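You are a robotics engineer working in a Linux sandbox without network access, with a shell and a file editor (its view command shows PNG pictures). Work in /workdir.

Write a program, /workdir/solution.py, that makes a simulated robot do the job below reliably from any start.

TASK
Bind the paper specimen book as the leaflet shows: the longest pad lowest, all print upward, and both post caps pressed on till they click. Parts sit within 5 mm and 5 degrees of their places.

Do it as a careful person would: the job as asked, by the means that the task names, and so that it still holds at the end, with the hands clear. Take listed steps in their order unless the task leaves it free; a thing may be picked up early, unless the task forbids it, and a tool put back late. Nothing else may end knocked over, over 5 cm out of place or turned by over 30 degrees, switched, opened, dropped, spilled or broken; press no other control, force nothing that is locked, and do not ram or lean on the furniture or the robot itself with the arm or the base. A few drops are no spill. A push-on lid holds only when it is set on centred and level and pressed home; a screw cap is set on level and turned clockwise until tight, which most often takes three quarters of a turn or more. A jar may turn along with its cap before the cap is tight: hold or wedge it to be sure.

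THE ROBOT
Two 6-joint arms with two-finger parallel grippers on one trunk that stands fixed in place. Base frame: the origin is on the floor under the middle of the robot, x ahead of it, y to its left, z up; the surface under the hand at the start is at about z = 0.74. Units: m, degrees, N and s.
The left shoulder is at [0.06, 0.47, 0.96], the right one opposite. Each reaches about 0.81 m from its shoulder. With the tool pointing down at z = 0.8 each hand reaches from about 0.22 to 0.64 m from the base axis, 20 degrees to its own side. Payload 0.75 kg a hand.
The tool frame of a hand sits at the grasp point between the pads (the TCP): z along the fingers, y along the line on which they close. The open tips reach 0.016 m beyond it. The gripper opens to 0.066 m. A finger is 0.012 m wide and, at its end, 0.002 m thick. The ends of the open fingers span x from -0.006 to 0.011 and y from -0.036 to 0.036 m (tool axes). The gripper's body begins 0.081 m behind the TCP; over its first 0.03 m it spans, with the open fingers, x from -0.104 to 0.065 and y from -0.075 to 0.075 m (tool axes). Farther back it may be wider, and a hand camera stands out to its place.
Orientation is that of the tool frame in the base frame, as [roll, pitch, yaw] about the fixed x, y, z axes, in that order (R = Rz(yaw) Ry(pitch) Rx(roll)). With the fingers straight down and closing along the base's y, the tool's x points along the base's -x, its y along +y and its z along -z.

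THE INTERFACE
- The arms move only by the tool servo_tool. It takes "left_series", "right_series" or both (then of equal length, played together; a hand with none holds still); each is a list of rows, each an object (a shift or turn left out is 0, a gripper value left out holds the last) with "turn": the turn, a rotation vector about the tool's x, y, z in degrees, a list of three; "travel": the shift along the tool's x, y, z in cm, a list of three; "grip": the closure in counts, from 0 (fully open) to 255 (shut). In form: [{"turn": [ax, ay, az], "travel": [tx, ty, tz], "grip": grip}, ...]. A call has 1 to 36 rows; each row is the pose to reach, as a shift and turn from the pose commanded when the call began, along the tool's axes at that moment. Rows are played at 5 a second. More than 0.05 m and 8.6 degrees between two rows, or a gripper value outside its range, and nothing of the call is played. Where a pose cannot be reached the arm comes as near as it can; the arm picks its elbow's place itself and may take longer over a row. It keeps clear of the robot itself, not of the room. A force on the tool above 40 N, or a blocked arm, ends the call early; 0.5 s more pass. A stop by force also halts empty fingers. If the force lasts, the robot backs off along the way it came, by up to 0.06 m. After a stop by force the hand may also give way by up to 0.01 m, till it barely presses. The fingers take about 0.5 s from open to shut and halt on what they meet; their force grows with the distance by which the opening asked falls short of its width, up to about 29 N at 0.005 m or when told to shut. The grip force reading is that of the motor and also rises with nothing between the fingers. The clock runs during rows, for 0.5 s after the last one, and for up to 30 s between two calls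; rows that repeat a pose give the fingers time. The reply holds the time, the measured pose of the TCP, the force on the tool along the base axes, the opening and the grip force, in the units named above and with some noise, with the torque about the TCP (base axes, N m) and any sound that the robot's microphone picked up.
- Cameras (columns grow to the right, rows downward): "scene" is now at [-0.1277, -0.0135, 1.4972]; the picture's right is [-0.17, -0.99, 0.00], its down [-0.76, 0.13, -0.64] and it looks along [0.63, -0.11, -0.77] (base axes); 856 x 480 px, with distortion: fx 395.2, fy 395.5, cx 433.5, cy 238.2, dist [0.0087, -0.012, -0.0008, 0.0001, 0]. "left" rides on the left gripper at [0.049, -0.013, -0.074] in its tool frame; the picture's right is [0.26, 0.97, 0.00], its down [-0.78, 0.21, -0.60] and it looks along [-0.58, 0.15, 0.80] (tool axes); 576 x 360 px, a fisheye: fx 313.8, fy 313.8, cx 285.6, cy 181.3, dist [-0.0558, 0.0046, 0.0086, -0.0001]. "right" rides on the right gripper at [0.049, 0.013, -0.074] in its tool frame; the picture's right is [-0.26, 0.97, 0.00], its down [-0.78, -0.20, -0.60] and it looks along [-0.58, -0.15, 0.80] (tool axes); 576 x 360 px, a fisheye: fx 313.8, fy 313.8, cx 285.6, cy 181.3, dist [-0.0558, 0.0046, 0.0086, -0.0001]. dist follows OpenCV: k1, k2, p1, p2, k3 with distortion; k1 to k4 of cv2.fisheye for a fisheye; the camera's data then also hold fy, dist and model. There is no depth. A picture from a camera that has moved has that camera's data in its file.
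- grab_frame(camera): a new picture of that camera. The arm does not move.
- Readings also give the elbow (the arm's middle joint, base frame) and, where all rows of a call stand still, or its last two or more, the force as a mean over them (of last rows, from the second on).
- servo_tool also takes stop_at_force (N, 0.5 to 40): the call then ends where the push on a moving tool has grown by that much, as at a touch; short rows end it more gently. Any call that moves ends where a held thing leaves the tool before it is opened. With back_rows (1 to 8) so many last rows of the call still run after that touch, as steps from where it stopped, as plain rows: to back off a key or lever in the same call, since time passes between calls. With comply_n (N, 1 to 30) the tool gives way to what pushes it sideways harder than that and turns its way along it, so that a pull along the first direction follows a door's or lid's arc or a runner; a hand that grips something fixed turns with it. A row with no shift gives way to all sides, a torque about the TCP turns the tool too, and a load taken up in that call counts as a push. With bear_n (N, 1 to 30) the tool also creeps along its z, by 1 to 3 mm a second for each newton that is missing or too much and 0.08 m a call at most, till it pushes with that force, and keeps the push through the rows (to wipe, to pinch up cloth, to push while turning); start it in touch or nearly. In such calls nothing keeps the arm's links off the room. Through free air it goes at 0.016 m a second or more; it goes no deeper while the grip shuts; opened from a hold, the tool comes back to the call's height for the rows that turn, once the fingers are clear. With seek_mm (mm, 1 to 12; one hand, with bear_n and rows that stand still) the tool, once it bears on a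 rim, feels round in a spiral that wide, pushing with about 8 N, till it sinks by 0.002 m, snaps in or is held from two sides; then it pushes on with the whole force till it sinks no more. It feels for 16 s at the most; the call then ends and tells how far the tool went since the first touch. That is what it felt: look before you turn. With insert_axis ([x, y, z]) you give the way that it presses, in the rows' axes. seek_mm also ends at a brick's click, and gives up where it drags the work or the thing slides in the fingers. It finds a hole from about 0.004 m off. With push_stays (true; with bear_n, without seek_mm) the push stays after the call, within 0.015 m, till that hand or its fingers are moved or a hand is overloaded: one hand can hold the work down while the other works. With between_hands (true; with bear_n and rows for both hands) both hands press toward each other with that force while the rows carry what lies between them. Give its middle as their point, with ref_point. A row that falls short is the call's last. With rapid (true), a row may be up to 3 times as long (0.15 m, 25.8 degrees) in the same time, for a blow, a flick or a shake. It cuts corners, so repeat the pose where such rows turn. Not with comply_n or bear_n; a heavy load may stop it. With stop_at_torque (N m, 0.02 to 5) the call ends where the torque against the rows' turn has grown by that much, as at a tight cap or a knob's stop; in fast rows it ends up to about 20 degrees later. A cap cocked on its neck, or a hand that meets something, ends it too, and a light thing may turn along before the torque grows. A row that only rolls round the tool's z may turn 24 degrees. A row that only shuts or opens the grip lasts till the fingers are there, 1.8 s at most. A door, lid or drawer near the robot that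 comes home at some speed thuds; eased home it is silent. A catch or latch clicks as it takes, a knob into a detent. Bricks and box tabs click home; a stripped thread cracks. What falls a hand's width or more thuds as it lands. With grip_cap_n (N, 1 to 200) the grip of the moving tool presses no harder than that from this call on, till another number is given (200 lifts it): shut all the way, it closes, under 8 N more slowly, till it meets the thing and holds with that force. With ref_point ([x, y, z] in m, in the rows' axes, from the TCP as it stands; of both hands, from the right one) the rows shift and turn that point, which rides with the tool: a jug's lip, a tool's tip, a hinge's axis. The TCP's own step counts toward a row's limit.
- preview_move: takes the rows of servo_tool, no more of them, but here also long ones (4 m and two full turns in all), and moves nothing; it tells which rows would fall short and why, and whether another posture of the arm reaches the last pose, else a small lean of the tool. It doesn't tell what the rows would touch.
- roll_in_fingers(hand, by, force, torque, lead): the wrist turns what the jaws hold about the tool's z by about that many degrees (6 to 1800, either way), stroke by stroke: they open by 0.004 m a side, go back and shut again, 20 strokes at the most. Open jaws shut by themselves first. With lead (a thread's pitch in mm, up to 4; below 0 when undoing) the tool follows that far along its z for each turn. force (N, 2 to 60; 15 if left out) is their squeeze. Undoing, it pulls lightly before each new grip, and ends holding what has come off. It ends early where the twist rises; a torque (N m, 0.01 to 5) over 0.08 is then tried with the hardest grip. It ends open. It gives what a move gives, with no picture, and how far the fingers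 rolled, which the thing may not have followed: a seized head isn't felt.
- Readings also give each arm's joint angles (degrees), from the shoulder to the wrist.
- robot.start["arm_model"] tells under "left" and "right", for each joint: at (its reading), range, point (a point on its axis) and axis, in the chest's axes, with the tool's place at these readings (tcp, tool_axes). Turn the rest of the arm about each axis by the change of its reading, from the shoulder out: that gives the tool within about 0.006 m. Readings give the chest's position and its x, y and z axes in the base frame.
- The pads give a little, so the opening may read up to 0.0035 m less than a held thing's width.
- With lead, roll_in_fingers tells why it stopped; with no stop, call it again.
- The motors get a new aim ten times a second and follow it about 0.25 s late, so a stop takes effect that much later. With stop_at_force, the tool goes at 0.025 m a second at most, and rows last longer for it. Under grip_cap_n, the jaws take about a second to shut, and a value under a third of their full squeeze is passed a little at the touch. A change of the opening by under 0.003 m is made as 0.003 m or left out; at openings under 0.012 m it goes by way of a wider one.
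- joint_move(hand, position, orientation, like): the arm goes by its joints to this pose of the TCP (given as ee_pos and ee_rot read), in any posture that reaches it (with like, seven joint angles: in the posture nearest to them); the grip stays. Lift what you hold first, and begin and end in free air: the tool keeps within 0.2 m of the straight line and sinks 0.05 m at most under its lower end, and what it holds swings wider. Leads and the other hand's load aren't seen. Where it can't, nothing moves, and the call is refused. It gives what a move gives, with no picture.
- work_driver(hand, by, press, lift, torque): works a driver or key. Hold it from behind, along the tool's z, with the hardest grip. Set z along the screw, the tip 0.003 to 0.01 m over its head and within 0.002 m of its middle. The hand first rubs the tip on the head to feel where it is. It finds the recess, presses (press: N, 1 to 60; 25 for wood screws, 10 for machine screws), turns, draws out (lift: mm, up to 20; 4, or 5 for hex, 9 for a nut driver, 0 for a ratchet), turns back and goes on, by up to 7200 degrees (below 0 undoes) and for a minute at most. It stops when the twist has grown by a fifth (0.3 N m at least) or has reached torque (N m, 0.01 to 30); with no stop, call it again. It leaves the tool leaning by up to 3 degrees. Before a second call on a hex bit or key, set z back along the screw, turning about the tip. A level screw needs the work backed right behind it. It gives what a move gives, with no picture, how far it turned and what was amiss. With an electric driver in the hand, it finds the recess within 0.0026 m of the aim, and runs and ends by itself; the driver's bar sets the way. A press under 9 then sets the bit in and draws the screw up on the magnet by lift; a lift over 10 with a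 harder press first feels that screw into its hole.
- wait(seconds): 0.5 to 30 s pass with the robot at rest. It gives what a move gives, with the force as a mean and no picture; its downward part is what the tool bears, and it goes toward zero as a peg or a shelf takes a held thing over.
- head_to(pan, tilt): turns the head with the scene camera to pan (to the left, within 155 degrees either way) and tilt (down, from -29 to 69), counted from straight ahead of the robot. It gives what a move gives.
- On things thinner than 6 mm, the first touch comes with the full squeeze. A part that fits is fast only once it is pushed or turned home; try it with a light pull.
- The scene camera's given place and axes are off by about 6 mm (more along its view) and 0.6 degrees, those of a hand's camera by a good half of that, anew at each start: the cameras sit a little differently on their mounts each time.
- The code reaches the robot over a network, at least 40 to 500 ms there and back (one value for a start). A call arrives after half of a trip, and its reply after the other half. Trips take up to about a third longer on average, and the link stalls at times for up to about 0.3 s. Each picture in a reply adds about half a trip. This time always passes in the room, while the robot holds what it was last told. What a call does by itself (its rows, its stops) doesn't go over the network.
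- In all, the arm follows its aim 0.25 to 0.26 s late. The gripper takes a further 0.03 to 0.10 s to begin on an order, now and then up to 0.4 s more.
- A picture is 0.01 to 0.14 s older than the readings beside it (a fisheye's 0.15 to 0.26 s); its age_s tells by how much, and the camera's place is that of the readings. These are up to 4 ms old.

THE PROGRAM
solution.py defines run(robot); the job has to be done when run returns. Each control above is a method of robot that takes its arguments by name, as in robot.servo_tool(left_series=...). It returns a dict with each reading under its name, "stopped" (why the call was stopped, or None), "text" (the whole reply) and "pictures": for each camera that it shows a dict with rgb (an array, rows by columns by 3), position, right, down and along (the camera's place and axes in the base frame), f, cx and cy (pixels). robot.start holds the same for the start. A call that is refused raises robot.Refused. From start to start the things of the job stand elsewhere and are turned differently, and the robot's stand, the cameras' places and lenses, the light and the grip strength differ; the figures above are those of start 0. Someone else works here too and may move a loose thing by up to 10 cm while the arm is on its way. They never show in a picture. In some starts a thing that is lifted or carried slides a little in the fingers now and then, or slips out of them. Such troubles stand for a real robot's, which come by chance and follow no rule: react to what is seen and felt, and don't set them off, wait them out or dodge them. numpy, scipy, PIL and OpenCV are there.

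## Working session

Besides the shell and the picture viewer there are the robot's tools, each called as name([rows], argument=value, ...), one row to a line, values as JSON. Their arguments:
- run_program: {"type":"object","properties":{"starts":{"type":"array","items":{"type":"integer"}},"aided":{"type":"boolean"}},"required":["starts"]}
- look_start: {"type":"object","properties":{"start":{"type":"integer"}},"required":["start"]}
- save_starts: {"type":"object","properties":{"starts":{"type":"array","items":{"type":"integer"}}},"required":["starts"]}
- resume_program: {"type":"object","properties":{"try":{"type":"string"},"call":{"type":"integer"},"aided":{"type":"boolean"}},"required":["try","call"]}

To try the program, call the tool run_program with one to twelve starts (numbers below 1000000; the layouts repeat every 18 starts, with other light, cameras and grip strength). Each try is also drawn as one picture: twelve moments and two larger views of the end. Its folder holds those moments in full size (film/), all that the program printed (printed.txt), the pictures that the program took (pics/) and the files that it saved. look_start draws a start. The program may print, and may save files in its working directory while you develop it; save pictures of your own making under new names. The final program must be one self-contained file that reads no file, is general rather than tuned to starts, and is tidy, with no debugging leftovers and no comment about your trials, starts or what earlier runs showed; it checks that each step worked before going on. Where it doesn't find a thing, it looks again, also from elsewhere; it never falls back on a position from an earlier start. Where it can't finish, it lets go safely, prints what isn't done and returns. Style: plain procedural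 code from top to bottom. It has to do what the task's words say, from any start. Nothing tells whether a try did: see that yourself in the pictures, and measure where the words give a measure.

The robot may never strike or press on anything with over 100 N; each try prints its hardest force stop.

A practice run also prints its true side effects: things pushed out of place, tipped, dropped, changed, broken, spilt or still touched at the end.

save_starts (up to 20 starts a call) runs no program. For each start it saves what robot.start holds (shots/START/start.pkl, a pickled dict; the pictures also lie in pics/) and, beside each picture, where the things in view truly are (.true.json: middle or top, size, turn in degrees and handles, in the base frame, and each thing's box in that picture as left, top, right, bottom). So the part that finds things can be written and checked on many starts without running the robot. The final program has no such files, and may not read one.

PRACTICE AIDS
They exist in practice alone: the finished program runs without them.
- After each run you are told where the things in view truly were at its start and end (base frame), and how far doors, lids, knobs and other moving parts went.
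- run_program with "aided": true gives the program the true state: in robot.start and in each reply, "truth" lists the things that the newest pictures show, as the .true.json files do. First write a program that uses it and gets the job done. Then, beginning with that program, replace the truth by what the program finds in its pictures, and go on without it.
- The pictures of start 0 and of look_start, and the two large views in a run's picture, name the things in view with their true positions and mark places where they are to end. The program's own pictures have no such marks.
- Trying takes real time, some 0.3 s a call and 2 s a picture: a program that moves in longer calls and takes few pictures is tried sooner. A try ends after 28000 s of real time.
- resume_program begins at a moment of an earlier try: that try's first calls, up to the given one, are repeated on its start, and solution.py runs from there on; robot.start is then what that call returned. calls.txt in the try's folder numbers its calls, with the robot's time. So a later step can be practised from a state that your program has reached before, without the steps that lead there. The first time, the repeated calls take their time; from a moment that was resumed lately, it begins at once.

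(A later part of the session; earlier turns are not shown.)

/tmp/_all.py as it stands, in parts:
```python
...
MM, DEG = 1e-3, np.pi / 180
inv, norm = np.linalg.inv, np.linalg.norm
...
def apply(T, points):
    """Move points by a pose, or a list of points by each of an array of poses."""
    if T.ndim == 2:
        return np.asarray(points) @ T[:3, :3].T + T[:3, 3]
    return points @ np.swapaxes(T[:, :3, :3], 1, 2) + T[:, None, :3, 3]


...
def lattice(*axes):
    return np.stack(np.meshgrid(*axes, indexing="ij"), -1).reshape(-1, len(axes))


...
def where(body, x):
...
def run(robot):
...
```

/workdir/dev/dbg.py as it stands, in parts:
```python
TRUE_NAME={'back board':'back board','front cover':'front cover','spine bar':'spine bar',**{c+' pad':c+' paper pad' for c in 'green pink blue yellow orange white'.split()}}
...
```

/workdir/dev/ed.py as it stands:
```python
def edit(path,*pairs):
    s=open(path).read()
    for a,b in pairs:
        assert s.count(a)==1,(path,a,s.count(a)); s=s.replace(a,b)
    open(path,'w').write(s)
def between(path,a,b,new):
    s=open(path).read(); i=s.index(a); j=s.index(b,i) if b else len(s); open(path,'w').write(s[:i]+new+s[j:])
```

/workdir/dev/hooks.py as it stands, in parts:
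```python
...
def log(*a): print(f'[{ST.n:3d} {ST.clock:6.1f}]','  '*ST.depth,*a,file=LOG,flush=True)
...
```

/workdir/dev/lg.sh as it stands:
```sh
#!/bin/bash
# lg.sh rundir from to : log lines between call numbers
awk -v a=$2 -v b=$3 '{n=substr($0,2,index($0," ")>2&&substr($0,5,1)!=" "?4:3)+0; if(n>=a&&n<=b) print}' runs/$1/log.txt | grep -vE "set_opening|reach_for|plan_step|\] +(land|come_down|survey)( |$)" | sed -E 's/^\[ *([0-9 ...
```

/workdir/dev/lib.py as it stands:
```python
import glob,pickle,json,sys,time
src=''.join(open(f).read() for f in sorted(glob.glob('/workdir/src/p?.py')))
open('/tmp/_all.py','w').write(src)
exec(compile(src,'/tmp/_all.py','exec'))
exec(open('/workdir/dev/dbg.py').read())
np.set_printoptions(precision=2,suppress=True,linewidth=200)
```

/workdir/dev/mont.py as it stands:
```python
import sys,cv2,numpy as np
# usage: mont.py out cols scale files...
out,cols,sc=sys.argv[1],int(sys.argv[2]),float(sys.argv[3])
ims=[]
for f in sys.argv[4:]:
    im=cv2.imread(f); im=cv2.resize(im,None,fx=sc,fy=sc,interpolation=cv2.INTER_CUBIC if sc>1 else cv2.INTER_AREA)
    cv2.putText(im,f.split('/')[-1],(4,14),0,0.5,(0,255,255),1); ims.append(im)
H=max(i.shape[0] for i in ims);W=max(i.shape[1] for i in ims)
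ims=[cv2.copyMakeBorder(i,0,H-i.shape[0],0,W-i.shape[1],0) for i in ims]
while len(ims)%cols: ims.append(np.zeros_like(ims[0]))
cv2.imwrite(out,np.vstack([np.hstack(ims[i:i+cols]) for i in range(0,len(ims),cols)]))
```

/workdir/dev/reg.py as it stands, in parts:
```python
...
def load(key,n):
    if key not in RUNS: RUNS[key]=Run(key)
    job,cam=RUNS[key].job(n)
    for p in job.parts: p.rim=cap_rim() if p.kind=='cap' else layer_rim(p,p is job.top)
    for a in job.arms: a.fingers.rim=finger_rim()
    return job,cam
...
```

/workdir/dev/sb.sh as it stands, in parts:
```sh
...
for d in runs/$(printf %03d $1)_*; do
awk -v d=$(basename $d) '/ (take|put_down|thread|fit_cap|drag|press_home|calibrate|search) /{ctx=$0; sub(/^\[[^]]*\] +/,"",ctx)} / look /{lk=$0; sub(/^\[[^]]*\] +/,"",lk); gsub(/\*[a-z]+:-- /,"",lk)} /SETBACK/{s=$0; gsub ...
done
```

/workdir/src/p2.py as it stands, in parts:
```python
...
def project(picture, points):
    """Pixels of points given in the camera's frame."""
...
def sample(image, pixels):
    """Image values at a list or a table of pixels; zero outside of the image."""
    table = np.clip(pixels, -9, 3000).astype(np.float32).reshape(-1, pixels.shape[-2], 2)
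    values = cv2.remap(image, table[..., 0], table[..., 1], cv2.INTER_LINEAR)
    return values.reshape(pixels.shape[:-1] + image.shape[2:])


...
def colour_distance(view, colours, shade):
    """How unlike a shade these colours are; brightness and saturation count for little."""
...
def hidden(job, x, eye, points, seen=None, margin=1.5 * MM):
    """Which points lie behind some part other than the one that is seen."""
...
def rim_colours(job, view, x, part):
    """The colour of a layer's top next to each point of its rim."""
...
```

View /workdir/v.png

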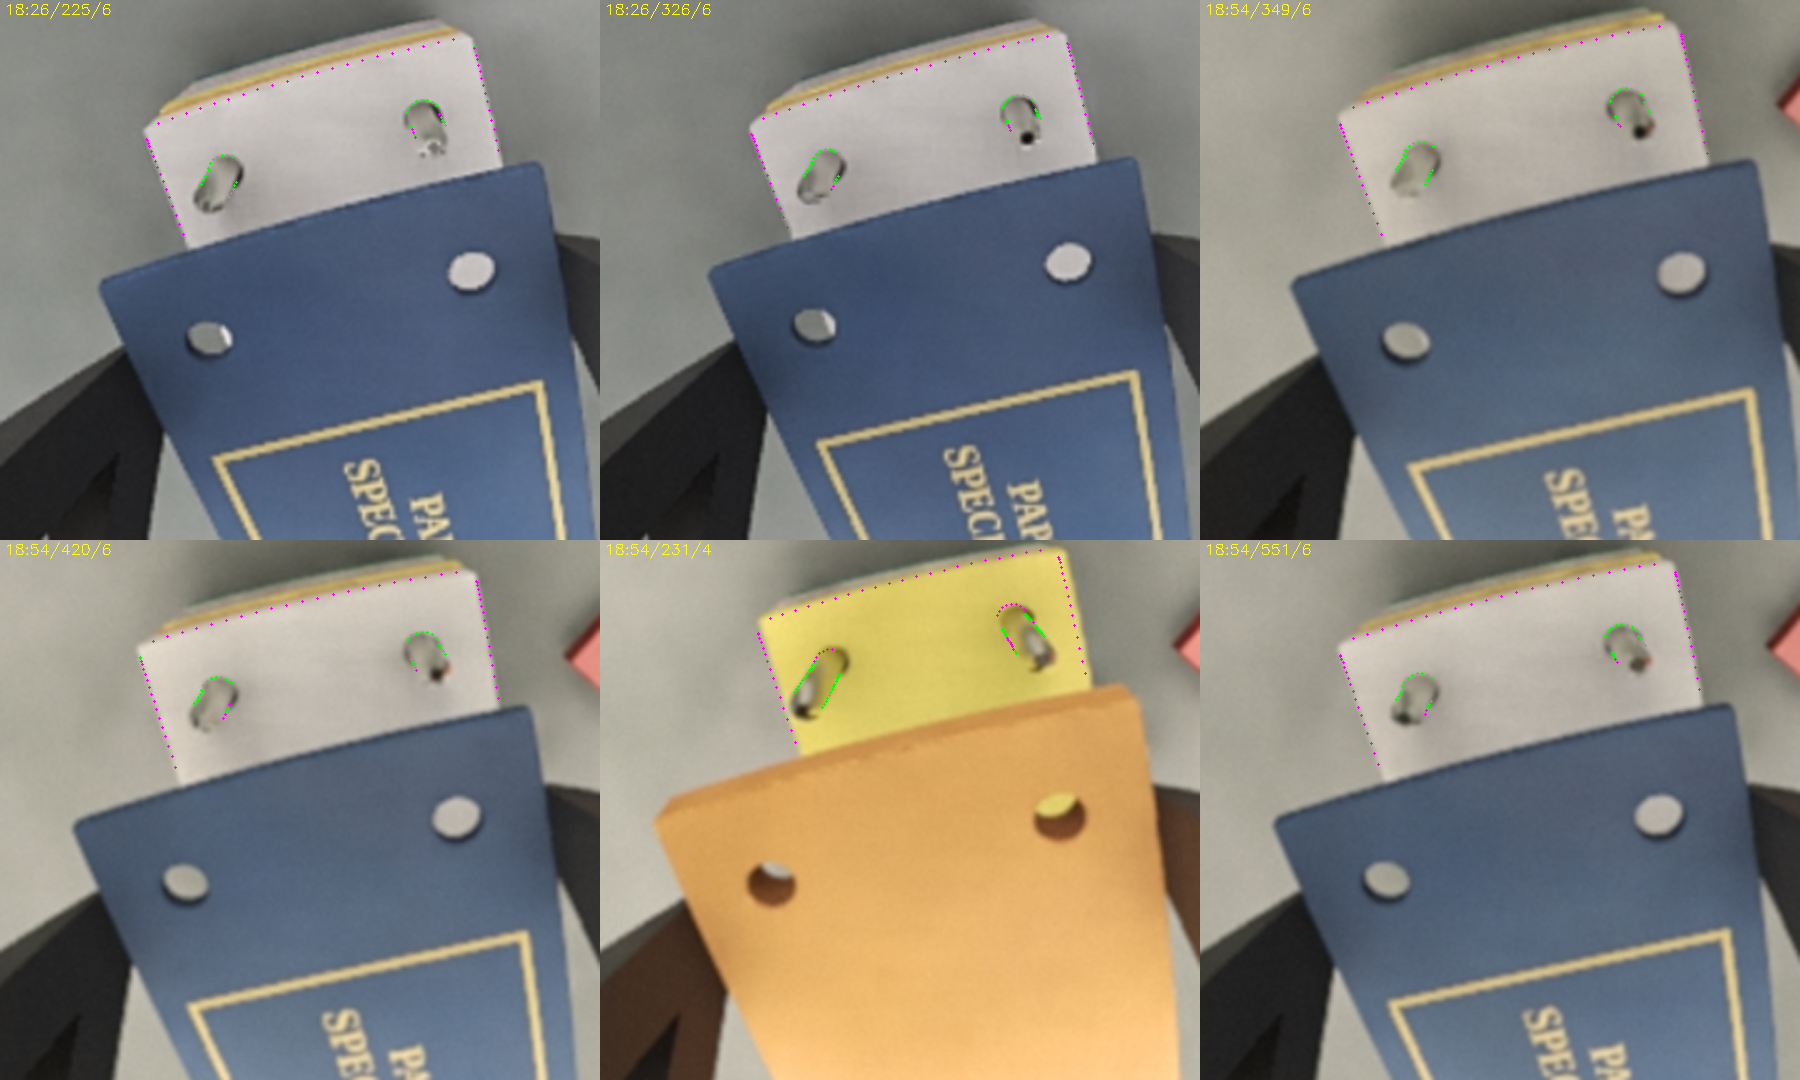

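```bash
cd /workdir; export OMP_NUM_THREADS=1 OPENBLAS_NUM_THREADS=1; N=0 python dev/reg.py n $(cat /tmp/R17 /tmp/R18) >/tmp/r1.txt; cp /tmp/reg_new.pkl /tmp/reg_ref.pkl; grep -c was /tmp/r1.txt; python - <<'E'
exec(open('dev/ed.py').read())
between('src/p2.py','def rim_colours','    if fits.any():','''def rim_colours(job, view, x, part):
    """The colour of a layer's top next to each point of its rim.

    The head of a held or bound layer lies in the hand's shadow, so any colour counts there.
    """
    spots = lattice(np.linspace(part.low[0] + 3 * MM, part.high[0] - 3 * MM, 30),
                    np.linspace(-25 * MM, 25 * MM, 9), [part.high[2]])
    eye, points = where(view.camera, x), apply(where(part, x), spots)
    pixels = project(view.picture, apply(inv(eye), points))
    colours = sample(view.rgb, pixels)
    own = colour_distance(view, colours, part.shade)
    fits = own < np.minimum(34, colour_distance(view, colours, (0, 0, 0)))
    fits |= (spots[:, 0] < 0.06) & (part.parent is not None and part.kind == "pad")
    fits &= (sample(view.clear, pixels) > 0.99) & ~hidden(job, x, eye[:3, 3], points, part)
''')
E
N=0 python dev/reg.py n $(cat /tmp/R17 /tmp/R18) >/tmp/r2.txt; grep -c was /tmp/r2.txt; grep -v -e cap /tmp/r2.txt | grep -E -e ' (--|[0-4]/|[0-9.]/[0-4]/|././[0-4]/|./././[0-4]/)[^ ]* was' -e 'moved [1-9]'
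```

```text
170
167
17:2 279 yellow pad held  9/9/3/9/. was 9/9/5/9/. moved 0.0
17:4 228 orange pad held  9/9/4/9/. was 9/9/8/9/. moved 0.1
17:4 414 spine bar  bound -- was -- moved 0.0
17:5 136 yellow pad   9/./3/9/. was 9/./3/9/. moved 0.0
17:5 204 orange pad   -- was -- moved 0.0
17:5 386 white pad   -- was -- moved 0.0
17:7 291 front cover held  9/9/4/9/. was 9/9/4/9/. moved 0.0
17:7 300 spine bar   9/1/9/9/. was 9/1/9/9/. moved 0.0
17:10 244 front cover   6/9/0/9/. was 6/9/0/9/. moved 0.0
17:10 246 front cover   5/9/0/8/. was 5/9/0/8/. moved 0.0
17:11 72 pink pad   -- was -- moved 0.0
17:11 252 orange pad  bound 9/3/./9/8 was 9/5/./9/8 moved 0.0
17:11 292 white pad  bound 9/1/./9/6 was 9/2/./9/7 moved 0.1
17:11 308 front cover held  9/9/4/9/. was 9/9/4/9/. moved 0.0
17:11 320 white pad  bound 9/2/./9/6 was 9/1/./9/7 moved 0.0
17:14 269 front cover held  9/9/3/9/. was 9/9/3/9/. moved 0.0
17:16 150 yellow pad   -- was -- moved 0.0
17:16 265 white pad   9/9/3/9/. was 9/9/3/9/. moved 0.0
17:16 424 spine bar  bound 3/9/9/9/. was 3/9/9/9/. moved 0.0
17:17 47 green pad   -- was -- moved 0.0
17:17 84 back board  bound -- was 8/././9/9 moved 2.9
17:17 187 yellow pad held  9/9/4/9/. was 9/9/6/9/. moved 0.0
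18:54 78 pink pad   -- was -- moved 0.0
18:54 231 yellow pad  bound 9/9/./9/8 was -- moved 4.8
18:54 349 white pad  bound 9/9/./9/8 was -- moved 1.0
18:54 375 white pad  bound 9/9/./9/7 was -- moved 2.5
18:54 420 white pad  bound 9/9/./9/8 was -- moved 2.5
18:54 448 white pad  bound 9/9/./9/7 was -- moved 3.2
18:54 477 white pad  bound 9/9/./9/7 was -- moved 3.1
18:54 523 white pad  bound 9/9/./9/7 was -- moved 1.6
18:54 551 white pad  bound 9/9/./9/7 was -- moved 1.9
18:54 579 white pad  bound 9/9/./9/8 was -- moved 1.9
18:54 627 white pad  bound 9/9/./9/8 was -- moved 1.7
18:54 655 white pad  bound 9/9/./9/8 was -- moved 1.9
18:54 683 white pad  bound 9/9/./9/7 was -- moved 1.9
18:24 25 green pad   -- was -- moved 0.0
18:27 33 back board  bound 8/9/./9/8 was 7/9/./9/8 moved 2.0
18:23 297 spine bar   -- was -- moved 0.0
18:26 225 white pad  bound 9/9/./9/8 was -- moved 1.1
18:26 252 white pad  bound 9/9/./9/8 was -- moved 2.6
18:26 279 front cover held  9/4/9/9/. was 9/4/9/9/. moved 0.0
18:26 279 white pad  bound 9/9/./9/7 was -- moved 3.0
18:26 326 white pad  bound 9/9/./9/8 was -- moved 1.5
18:26 353 white pad  bound 9/9/./9/7 was -- moved 2.9
18:26 479 spine bar  bound -- was -- moved 0.0
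18:35 88 back board  bound -- was -- moved 0.0
18:35 207 orange pad   -- was -- moved 0.0
18:29 198 white pad   -- was -- moved 0.0
18:22 158 blue pad held  -- was -- moved 0.0
18:22 173 yellow pad   -- was -- moved 0.0
```

```bash
cd /workdir; export OMP_NUM_THREADS=1 OPENBLAS_NUM_THREADS=1; S=2 python dev/dw.py 17:17/84/0 18:35/88/0 18:26/479/8 18:22/158/3 17:11/292/6 17:10/244/7; dev/lg.sh 018_start22 150 162;  dev/lg.sh 018_start26 476 484
```

```text
17:17/84/0 back board [0.54, 0.0, nan, nan, 0.57, nan, nan] asked [13, 17, 0, 0, 14, 0, 0] maha 8.6 top [[92.0, 108.0, 126.0], [87.0, 103.0, 121.0]] table [155. 154. 138.]
18:35/88/0 back board [0.06, nan, nan, nan, 0.0, nan, 0.2] asked [18, 6, 0, 0, 16, 0, 116] maha 0.5 top [[77.0, 93.0, 111.0], [73.0, 90.0, 108.0]] table [126. 131. 120.]
18:26/479/8 spine bar [0.0, 0.67, 0.5, nan, 0.0, nan, nan] asked [13, 21, 14, 0, 8, 0, 0] maha 10.4 top [[180.0, 98.0, 94.0], [178.0, 100.0, 97.0]] table [149. 151. 146.]
18:22/158/3 blue pad [0.97, 1.0, nan, 0.67, 1.0, 1.0, nan] asked [67, 21, 0, 21, 32, 21, 0] maha 56.7 top [[125.0, 152.0, 171.0], [148.0, 173.0, 193.0]] table [124. 131. 130.]
17:11/292/6 white pad [1.0, 0.1, nan, nan, 1.0, nan, 0.65] asked [31, 21, 0, 0, 16, 0, 20] maha 0.2 top [[210.0, 214.0, 212.0], [191.0, 194.0, 191.0]] table [152. 159. 156.]
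17:10/244/7 front cover [0.61, 1.0, 0.0, nan, 0.91, nan, nan] asked [88, 21, 21, 0, 32, 0, 0] maha 4.6 top [[88.0, 111.0, 137.0], [91.0, 116.0, 144.0]] table [147. 156. 149.]
152 landed [-1.3 0.1 -0.2] rot [ 0.6 -0.5 0.1] F [-5.9, -0.2, -1.8]
153 opening 0.0553 22.2
154 thread right
156 look *blue:9/9/8/9/. *pink:8/././9/9 spine:9/9/9/9/. err[-0.2 4.9 0.5] yaw1 ttilt8 err[-0.4 4.7 -0.4] yaw1 ttilt0
156 held [-11.3 -0.1 -0.3 0.6 7.9 0.1] in book [11.4 -1.4 90.5 0. 7. -0.2]
158 match_anew () blue pad
158 look *blue:-- *blue:9/9/8/9/. pink:9/9/./9/9 spine:9/9/9/9/. err[-0.1 4.6 0.3] yaw1 ttilt4
158 held [-11.5 -0.1 0.4 0.3 12.5 0. ] in book [ 1.1 -0.2 75.6 -0.2 3.9 -0.2]
161 landed [-2.2 -0.7 -5. ] rot [ 0.3 5.4 -0.3] F [2.9, 1.3, -0.8]
162 look *blue:9/9/7/9/. pink:9/9/./9/. spine:9/9/9/9/. err[-0.8 4.7 0.1] yaw0 ttilt6
162 held [-11.5 -0.1 0.5 0.2 12.7 -0. ] in book [-0.7 -0.1 65.3 -0.5 5.5 0.4]
476 opening 0.0168 33.0
477 fit_cap right
479 match_anew () spine bar
479 look *secon:9/./././. *spine:-- *spine:-- *spine:-- *spine:-- *spine:-- *spine:9/9/9/9/. err[-9.1 -1.5 -0.6] yaw-140 ttilt0 err[-8.9 -2.9 -0.5] yaw-180 ttilt0
479 held [ 0.6 -0.2 -1.9 -0.1 -0.7 -0.6] in book [20.2 35.8 88.3 0.4 0. -5.8]
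481 look *secon:9/./././. spine:-- err[-9. -2.2 0.6] yaw-140 ttilt1
481 held [ 0.6 -0.2 -1.9 -0.1 -0.7 -0.6] in book [ 0.5 15.1 75.5 -0.6 0. 0.1]
482 landed [-0.7 -0.3 -4.2] rot [-0.5 0.3 -0.1] F [-2.7, -1.0, -0.2]
483 look *secon:9/./././. spine:./6/././. err[-8.7 -2.6 0.6] yaw-140 ttilt1
483 held [ 0.6 -0.2 -1.9 -0.1 -0.8 -0.6] in book [-0.8 17.5 65.5 0.6 0.2 0.7]
484 . 9 (0.459,-0.296,0.8063,-81) F [-4.2, -1.5, 18.2] op 0.0168 {'bear_n': 15}
```

View /workdir/v.png

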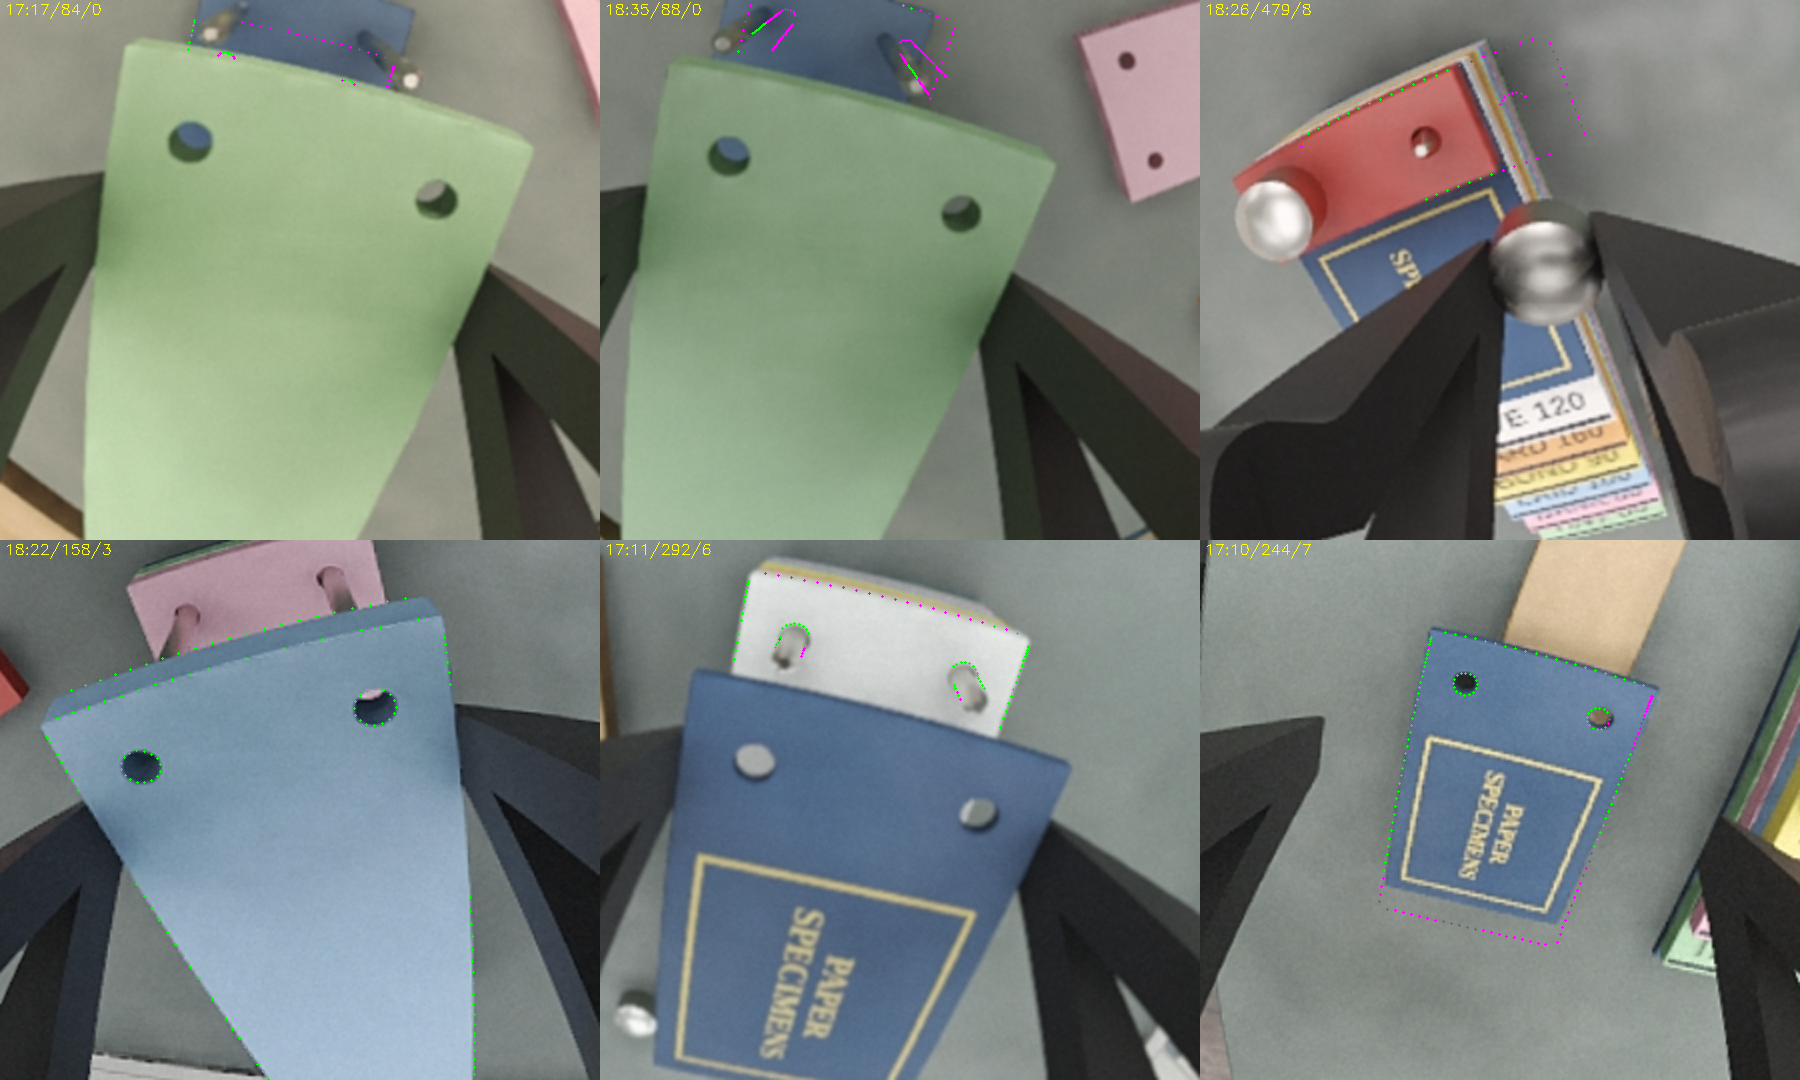

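```bash
cd /workdir; export OMP_NUM_THREADS=1 OPENBLAS_NUM_THREADS=1; cat > dev/drops.py <<'E'
exec(open('/workdir/dev/rp.py').read())
import re
for d in sorted(sum([glob.glob(f'/workdir/runs/{int(k):03d}_*') for k in sys.argv[1:]],[])):
    R={n:(name,k,r) for n,name,k,r in pickle.load(open(d+'/replies.pkl','rb'))}; ls=open(d+'/log.txt').read().split('\n')
    for n,(name,k,r) in R.items():
        if r.get('stopped') and 'left the tool' in r['stopped']:
            side='left' if 'left_series' in k else 'right'; ctx=[l for l in ls if re.match(r'\[ *\d+ .* take ',l) and int(l[1:4])<n][-1]; n0=int(ctx[1:4])
            part=' '.join(ctx.split('take ')[1].split()[1:3]); g=[m for m in range(n0,n) if R[m][0]=='servo_tool' and R[m][1][side+'_series'][0]['grip']==255][0]
            nxt=[m for m in range(n,n+20) if m in R and R[m][0]=='grab_frame'][0]
            t=[t for t in R[nxt][2]['truth'] if t['name']==TRUE_NAME.get(part,'post cap')]
            print(d[-10:],n,part,'calls since grip',n-g,'dt %.1f'%(r['clock']-R[g][2]['clock']),r['stopped'][11:17],'of',len(k[side+'_series']),'from',np.round(R[g][2][side+'_ee_pos'],3),'at',np.round(r[side+'_ee_pos'],3),'->',[(x['centre'],x['tilt']) for x in t],r.get('heard'),'F',R[g][2][side+'_finger_force'])
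E
python dev/drops.py 16 17 18; dev/lg.sh 018_start26 455 474
```

```text
016_start3 35 green pad calls since grip 1 dt 2.1 row 6  of 6 from [ 0.35 -0.09  0.76] at [ 0.35 -0.09  0.79] -> [([0.346, -0.093, 0.744], 0)] None F 33.3
016_start3 117 pink pad calls since grip 1 dt 2.4 row 6  of 6 from [0.43 0.53 0.76] at [0.43 0.53 0.79] -> [([0.427, 0.472, 0.744], 0)] None F 33.3
17_start12 88 blue pad calls since grip 2 dt 4.3 row 6  of 19 from [ 0.59 -0.07  0.75] at [ 0.59 -0.07  0.85] -> [([0.596, -0.066, 0.744], 0)] None F 33.0
017_start5 239 orange pad calls since grip 1 dt 2.2 row 6  of 6 from [ 0.28 -0.01  0.75] at [ 0.28 -0.01  0.78] -> [([0.294, -0.041, 0.744], 0)] None F 29.2
18_start19 139 blue pad calls since grip 2 dt 3.9 row 5  of 23 from [ 0.62 -0.33  0.76] at [ 0.62 -0.33  0.85] -> [([0.625, -0.328, 0.744], 0)] None F 30.7
18_start19 199 yellow pad calls since grip 2 dt 4.3 row 7  of 14 from [0.59 0.24 0.76] at [0.58 0.24 0.87] -> [([0.587, 0.217, 0.744], 0)] None F 31.2
18_start22 96 pink pad calls since grip 2 dt 4.0 row 6  of 29 from [ 0.37 -0.04  0.76] at [ 0.37 -0.04  0.86] -> [([0.381, -0.088, 0.744], 0)] None F 22.4
18_start23 232 white pad calls since grip 2 dt 3.8 row 4  of 30 from [ 0.43 -0.15  0.76] at [ 0.43 -0.15  0.83] -> [([0.427, -0.173, 0.744], 0)] None F 32.0
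18_start31 70 green pad calls since grip 2 dt 3.8 row 4  of 19 from [0.32 0.03 0.76] at [0.32 0.03 0.84] -> [([0.336, -0.041, 0.744], 0)] None F 24.1
18_start31 257 white pad calls since grip 2 dt 4.6 row 8  of 17 from [0.38 0.05 0.76] at [0.4  0.1  0.87] -> [([0.389, 0.066, 0.744], 0)] None F 24.4
18_start35 69 green pad calls since grip 1 dt 2.5 row 6  of 6 from [0.35 0.01 0.76] at [0.35 0.01 0.79] -> [([0.348, -0.056, 0.744], 0)] None F 21.7
455 look *first:9/./././. spine:9/8/./9/. err[-7.2 -2.7 0.6] yaw-46 ttilt1
455 held [ 0.7 -0.1 -2.5 0.3 -0.7 -1.1] in book [ 0.2 -18.3 74.5 -0.4 -0.2 0.2]
456 landed [-0.5 -0.6 -3.7] rot [-0.3 0.1 -0.2] F [1.1, 0.9, -1.2]
457 look *first:9/./././. spine:9/8/./9/. err[-7.4 -2.8 0.1] yaw-46 ttilt1
457 held [ 0.7 -0.2 -2.5 0.3 -0.8 -1.1] in book [ -0.8 -16.6 66. 0.5 0.1 0.2]
458 TEXT heard: snap
458 . 9 (0.473,-0.294,0.8066,-87) F [-5.1, -1.9, 17.0] op 0.017 {'bear_n': 15}
459 . 5 (0.473,-0.294,0.8028,-87) F [-1.7, -2.1, 12.6] op 0.0299 
459 opening 0.0299 0.1
462 opening 0.0659 0.1
464 found back[-10.4 -2.4 0.1] yaw-0 secon[-12.3 0.9 0. ] yaw159
464 PLAN second cap right ('bind', 0, 60, 0) None
464 take right second cap ('bind', 0, 60, 0)
467 look finge:9/./././. *secon:9/./././. spine:9/9/5/9/. err[-10.2 -2.5 0. ] yaw159 ttilt0
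469 look finge:9/./././. *secon:9/./././. spine:./9/8/9/. front:9/9/9/./. err[-10. -3. 0.] yaw161 ttilt0
473 landed [-0.2 -1. -2.1] rot [-0.4 0.7 -0.4] F [-3.4, -1.4, 8.0]
```

```bash
cd /workdir; export OMP_NUM_THREADS=1 OPENBLAS_NUM_THREADS=1; cat > dev/bd.py <<'E'
exec(open('/workdir/dev/rp.py').read())
# bd.py run... : when did the book truly move, and in what step
import re
for d in sorted(sum([glob.glob(f'/workdir/runs/{int(k):03d}_*') for k in sys.argv[1:]],[])):
    R={n:(name,k,r) for n,name,k,r in pickle.load(open(d+'/replies.pkl','rb'))}; ls=open(d+'/log.txt').read().split('\n'); last={}; out=[]
    steps=[(int(l[1:4]),re.sub(r'^\[[^]]*\] +','',l)[:28]) for l in ls if re.match(r'\[[^]]*\] +(take|put_down|thread|fit_cap|drag|press_home) ',l)]
    for n,(name,k,r) in R.items():
        for t in (r.get('truth') or []) if name=='grab_frame' else []:
            if t['name']!='back board': continue
            h=np.array(t['centre'][:2])-.09*np.array([np.cos(t['yaw']*DEG),np.sin(t['yaw']*DEG)])
            if last and norm(h-last['h'])>.0045: out.append(f"{last['n']}-{n} {norm(h-last['h'])*1000:.0f}mm {[s for m,s in steps if m<n][-1:]}")
            last=dict(h=h,n=n)
    print(d[-10:],*out)
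E
python dev/bd.py 17 18; python dev/mont.py m.png 3 .7 runs/018_start26/d467.jpg runs/018_start26/d469.jpg runs/018_start26/d479.jpg
```

```text
17_start10 347-354 8mm ['fit_cap left']
17_start11 382-391 11mm ['fit_cap left'] 394-407 6mm ['press_home left first cap']
17_start12 324-333 13mm ['fit_cap left']
17_start14 339-348 8mm ['fit_cap left']
17_start15 360-368 6mm ['fit_cap left']
17_start16 26-41 295mm ['put_down right (0.491,-0.220'] 401-409 6mm ['fit_cap right'] 429-438 12mm ['fit_cap right']
17_start17 27-42 416mm ['put_down left (0.565,0.443,0']
017_start2 27-35 88mm ["drag right back board ('drag"] 40-56 423mm ['put_down left (0.539,0.304,0'] 486-495 14mm ['fit_cap left'] 498-510 5mm ['press_home left first cap'] 551-560 12mm ['fit_cap left']
017_start4 402-411 19mm ['fit_cap right']
017_start5 185-201 146mm ['put_down right (0.559,-0.428']
017_start7 25-42 10mm ['put_down left (0.420,0.174,0'] 348-355 5mm ['fit_cap left']
017_start8
18_start19 430-437 7mm ['fit_cap left']
18_start20 27-36 81mm ["drag right back board ('drag"] 41-57 440mm ['put_down left (0.534,0.319,0'] 474-481 5mm ['fit_cap left']
18_start21 287-295 6mm ['fit_cap left'] 328-336 5mm ['fit_cap left']
18_start22
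18_start23 375-382 10mm ['fit_cap right']
18_start24 326-334 7mm ['fit_cap left']
18_start26 469-479 17mm ['fit_cap right']
18_start27 323-330 7mm ['fit_cap left'] 370-378 9mm ['fit_cap left']
18_start29 324-331 5mm ['fit_cap left']
18_start31 400-407 6mm ['fit_cap left'] 447-455 8mm ['fit_cap left']
18_start35 27-41 404mm ['put_down left (0.581,0.432,0'] 403-411 7mm ['fit_cap left'] 453-461 7mm ['fit_cap left']
18_start54 739-747 7mm ['fit_cap right']
```

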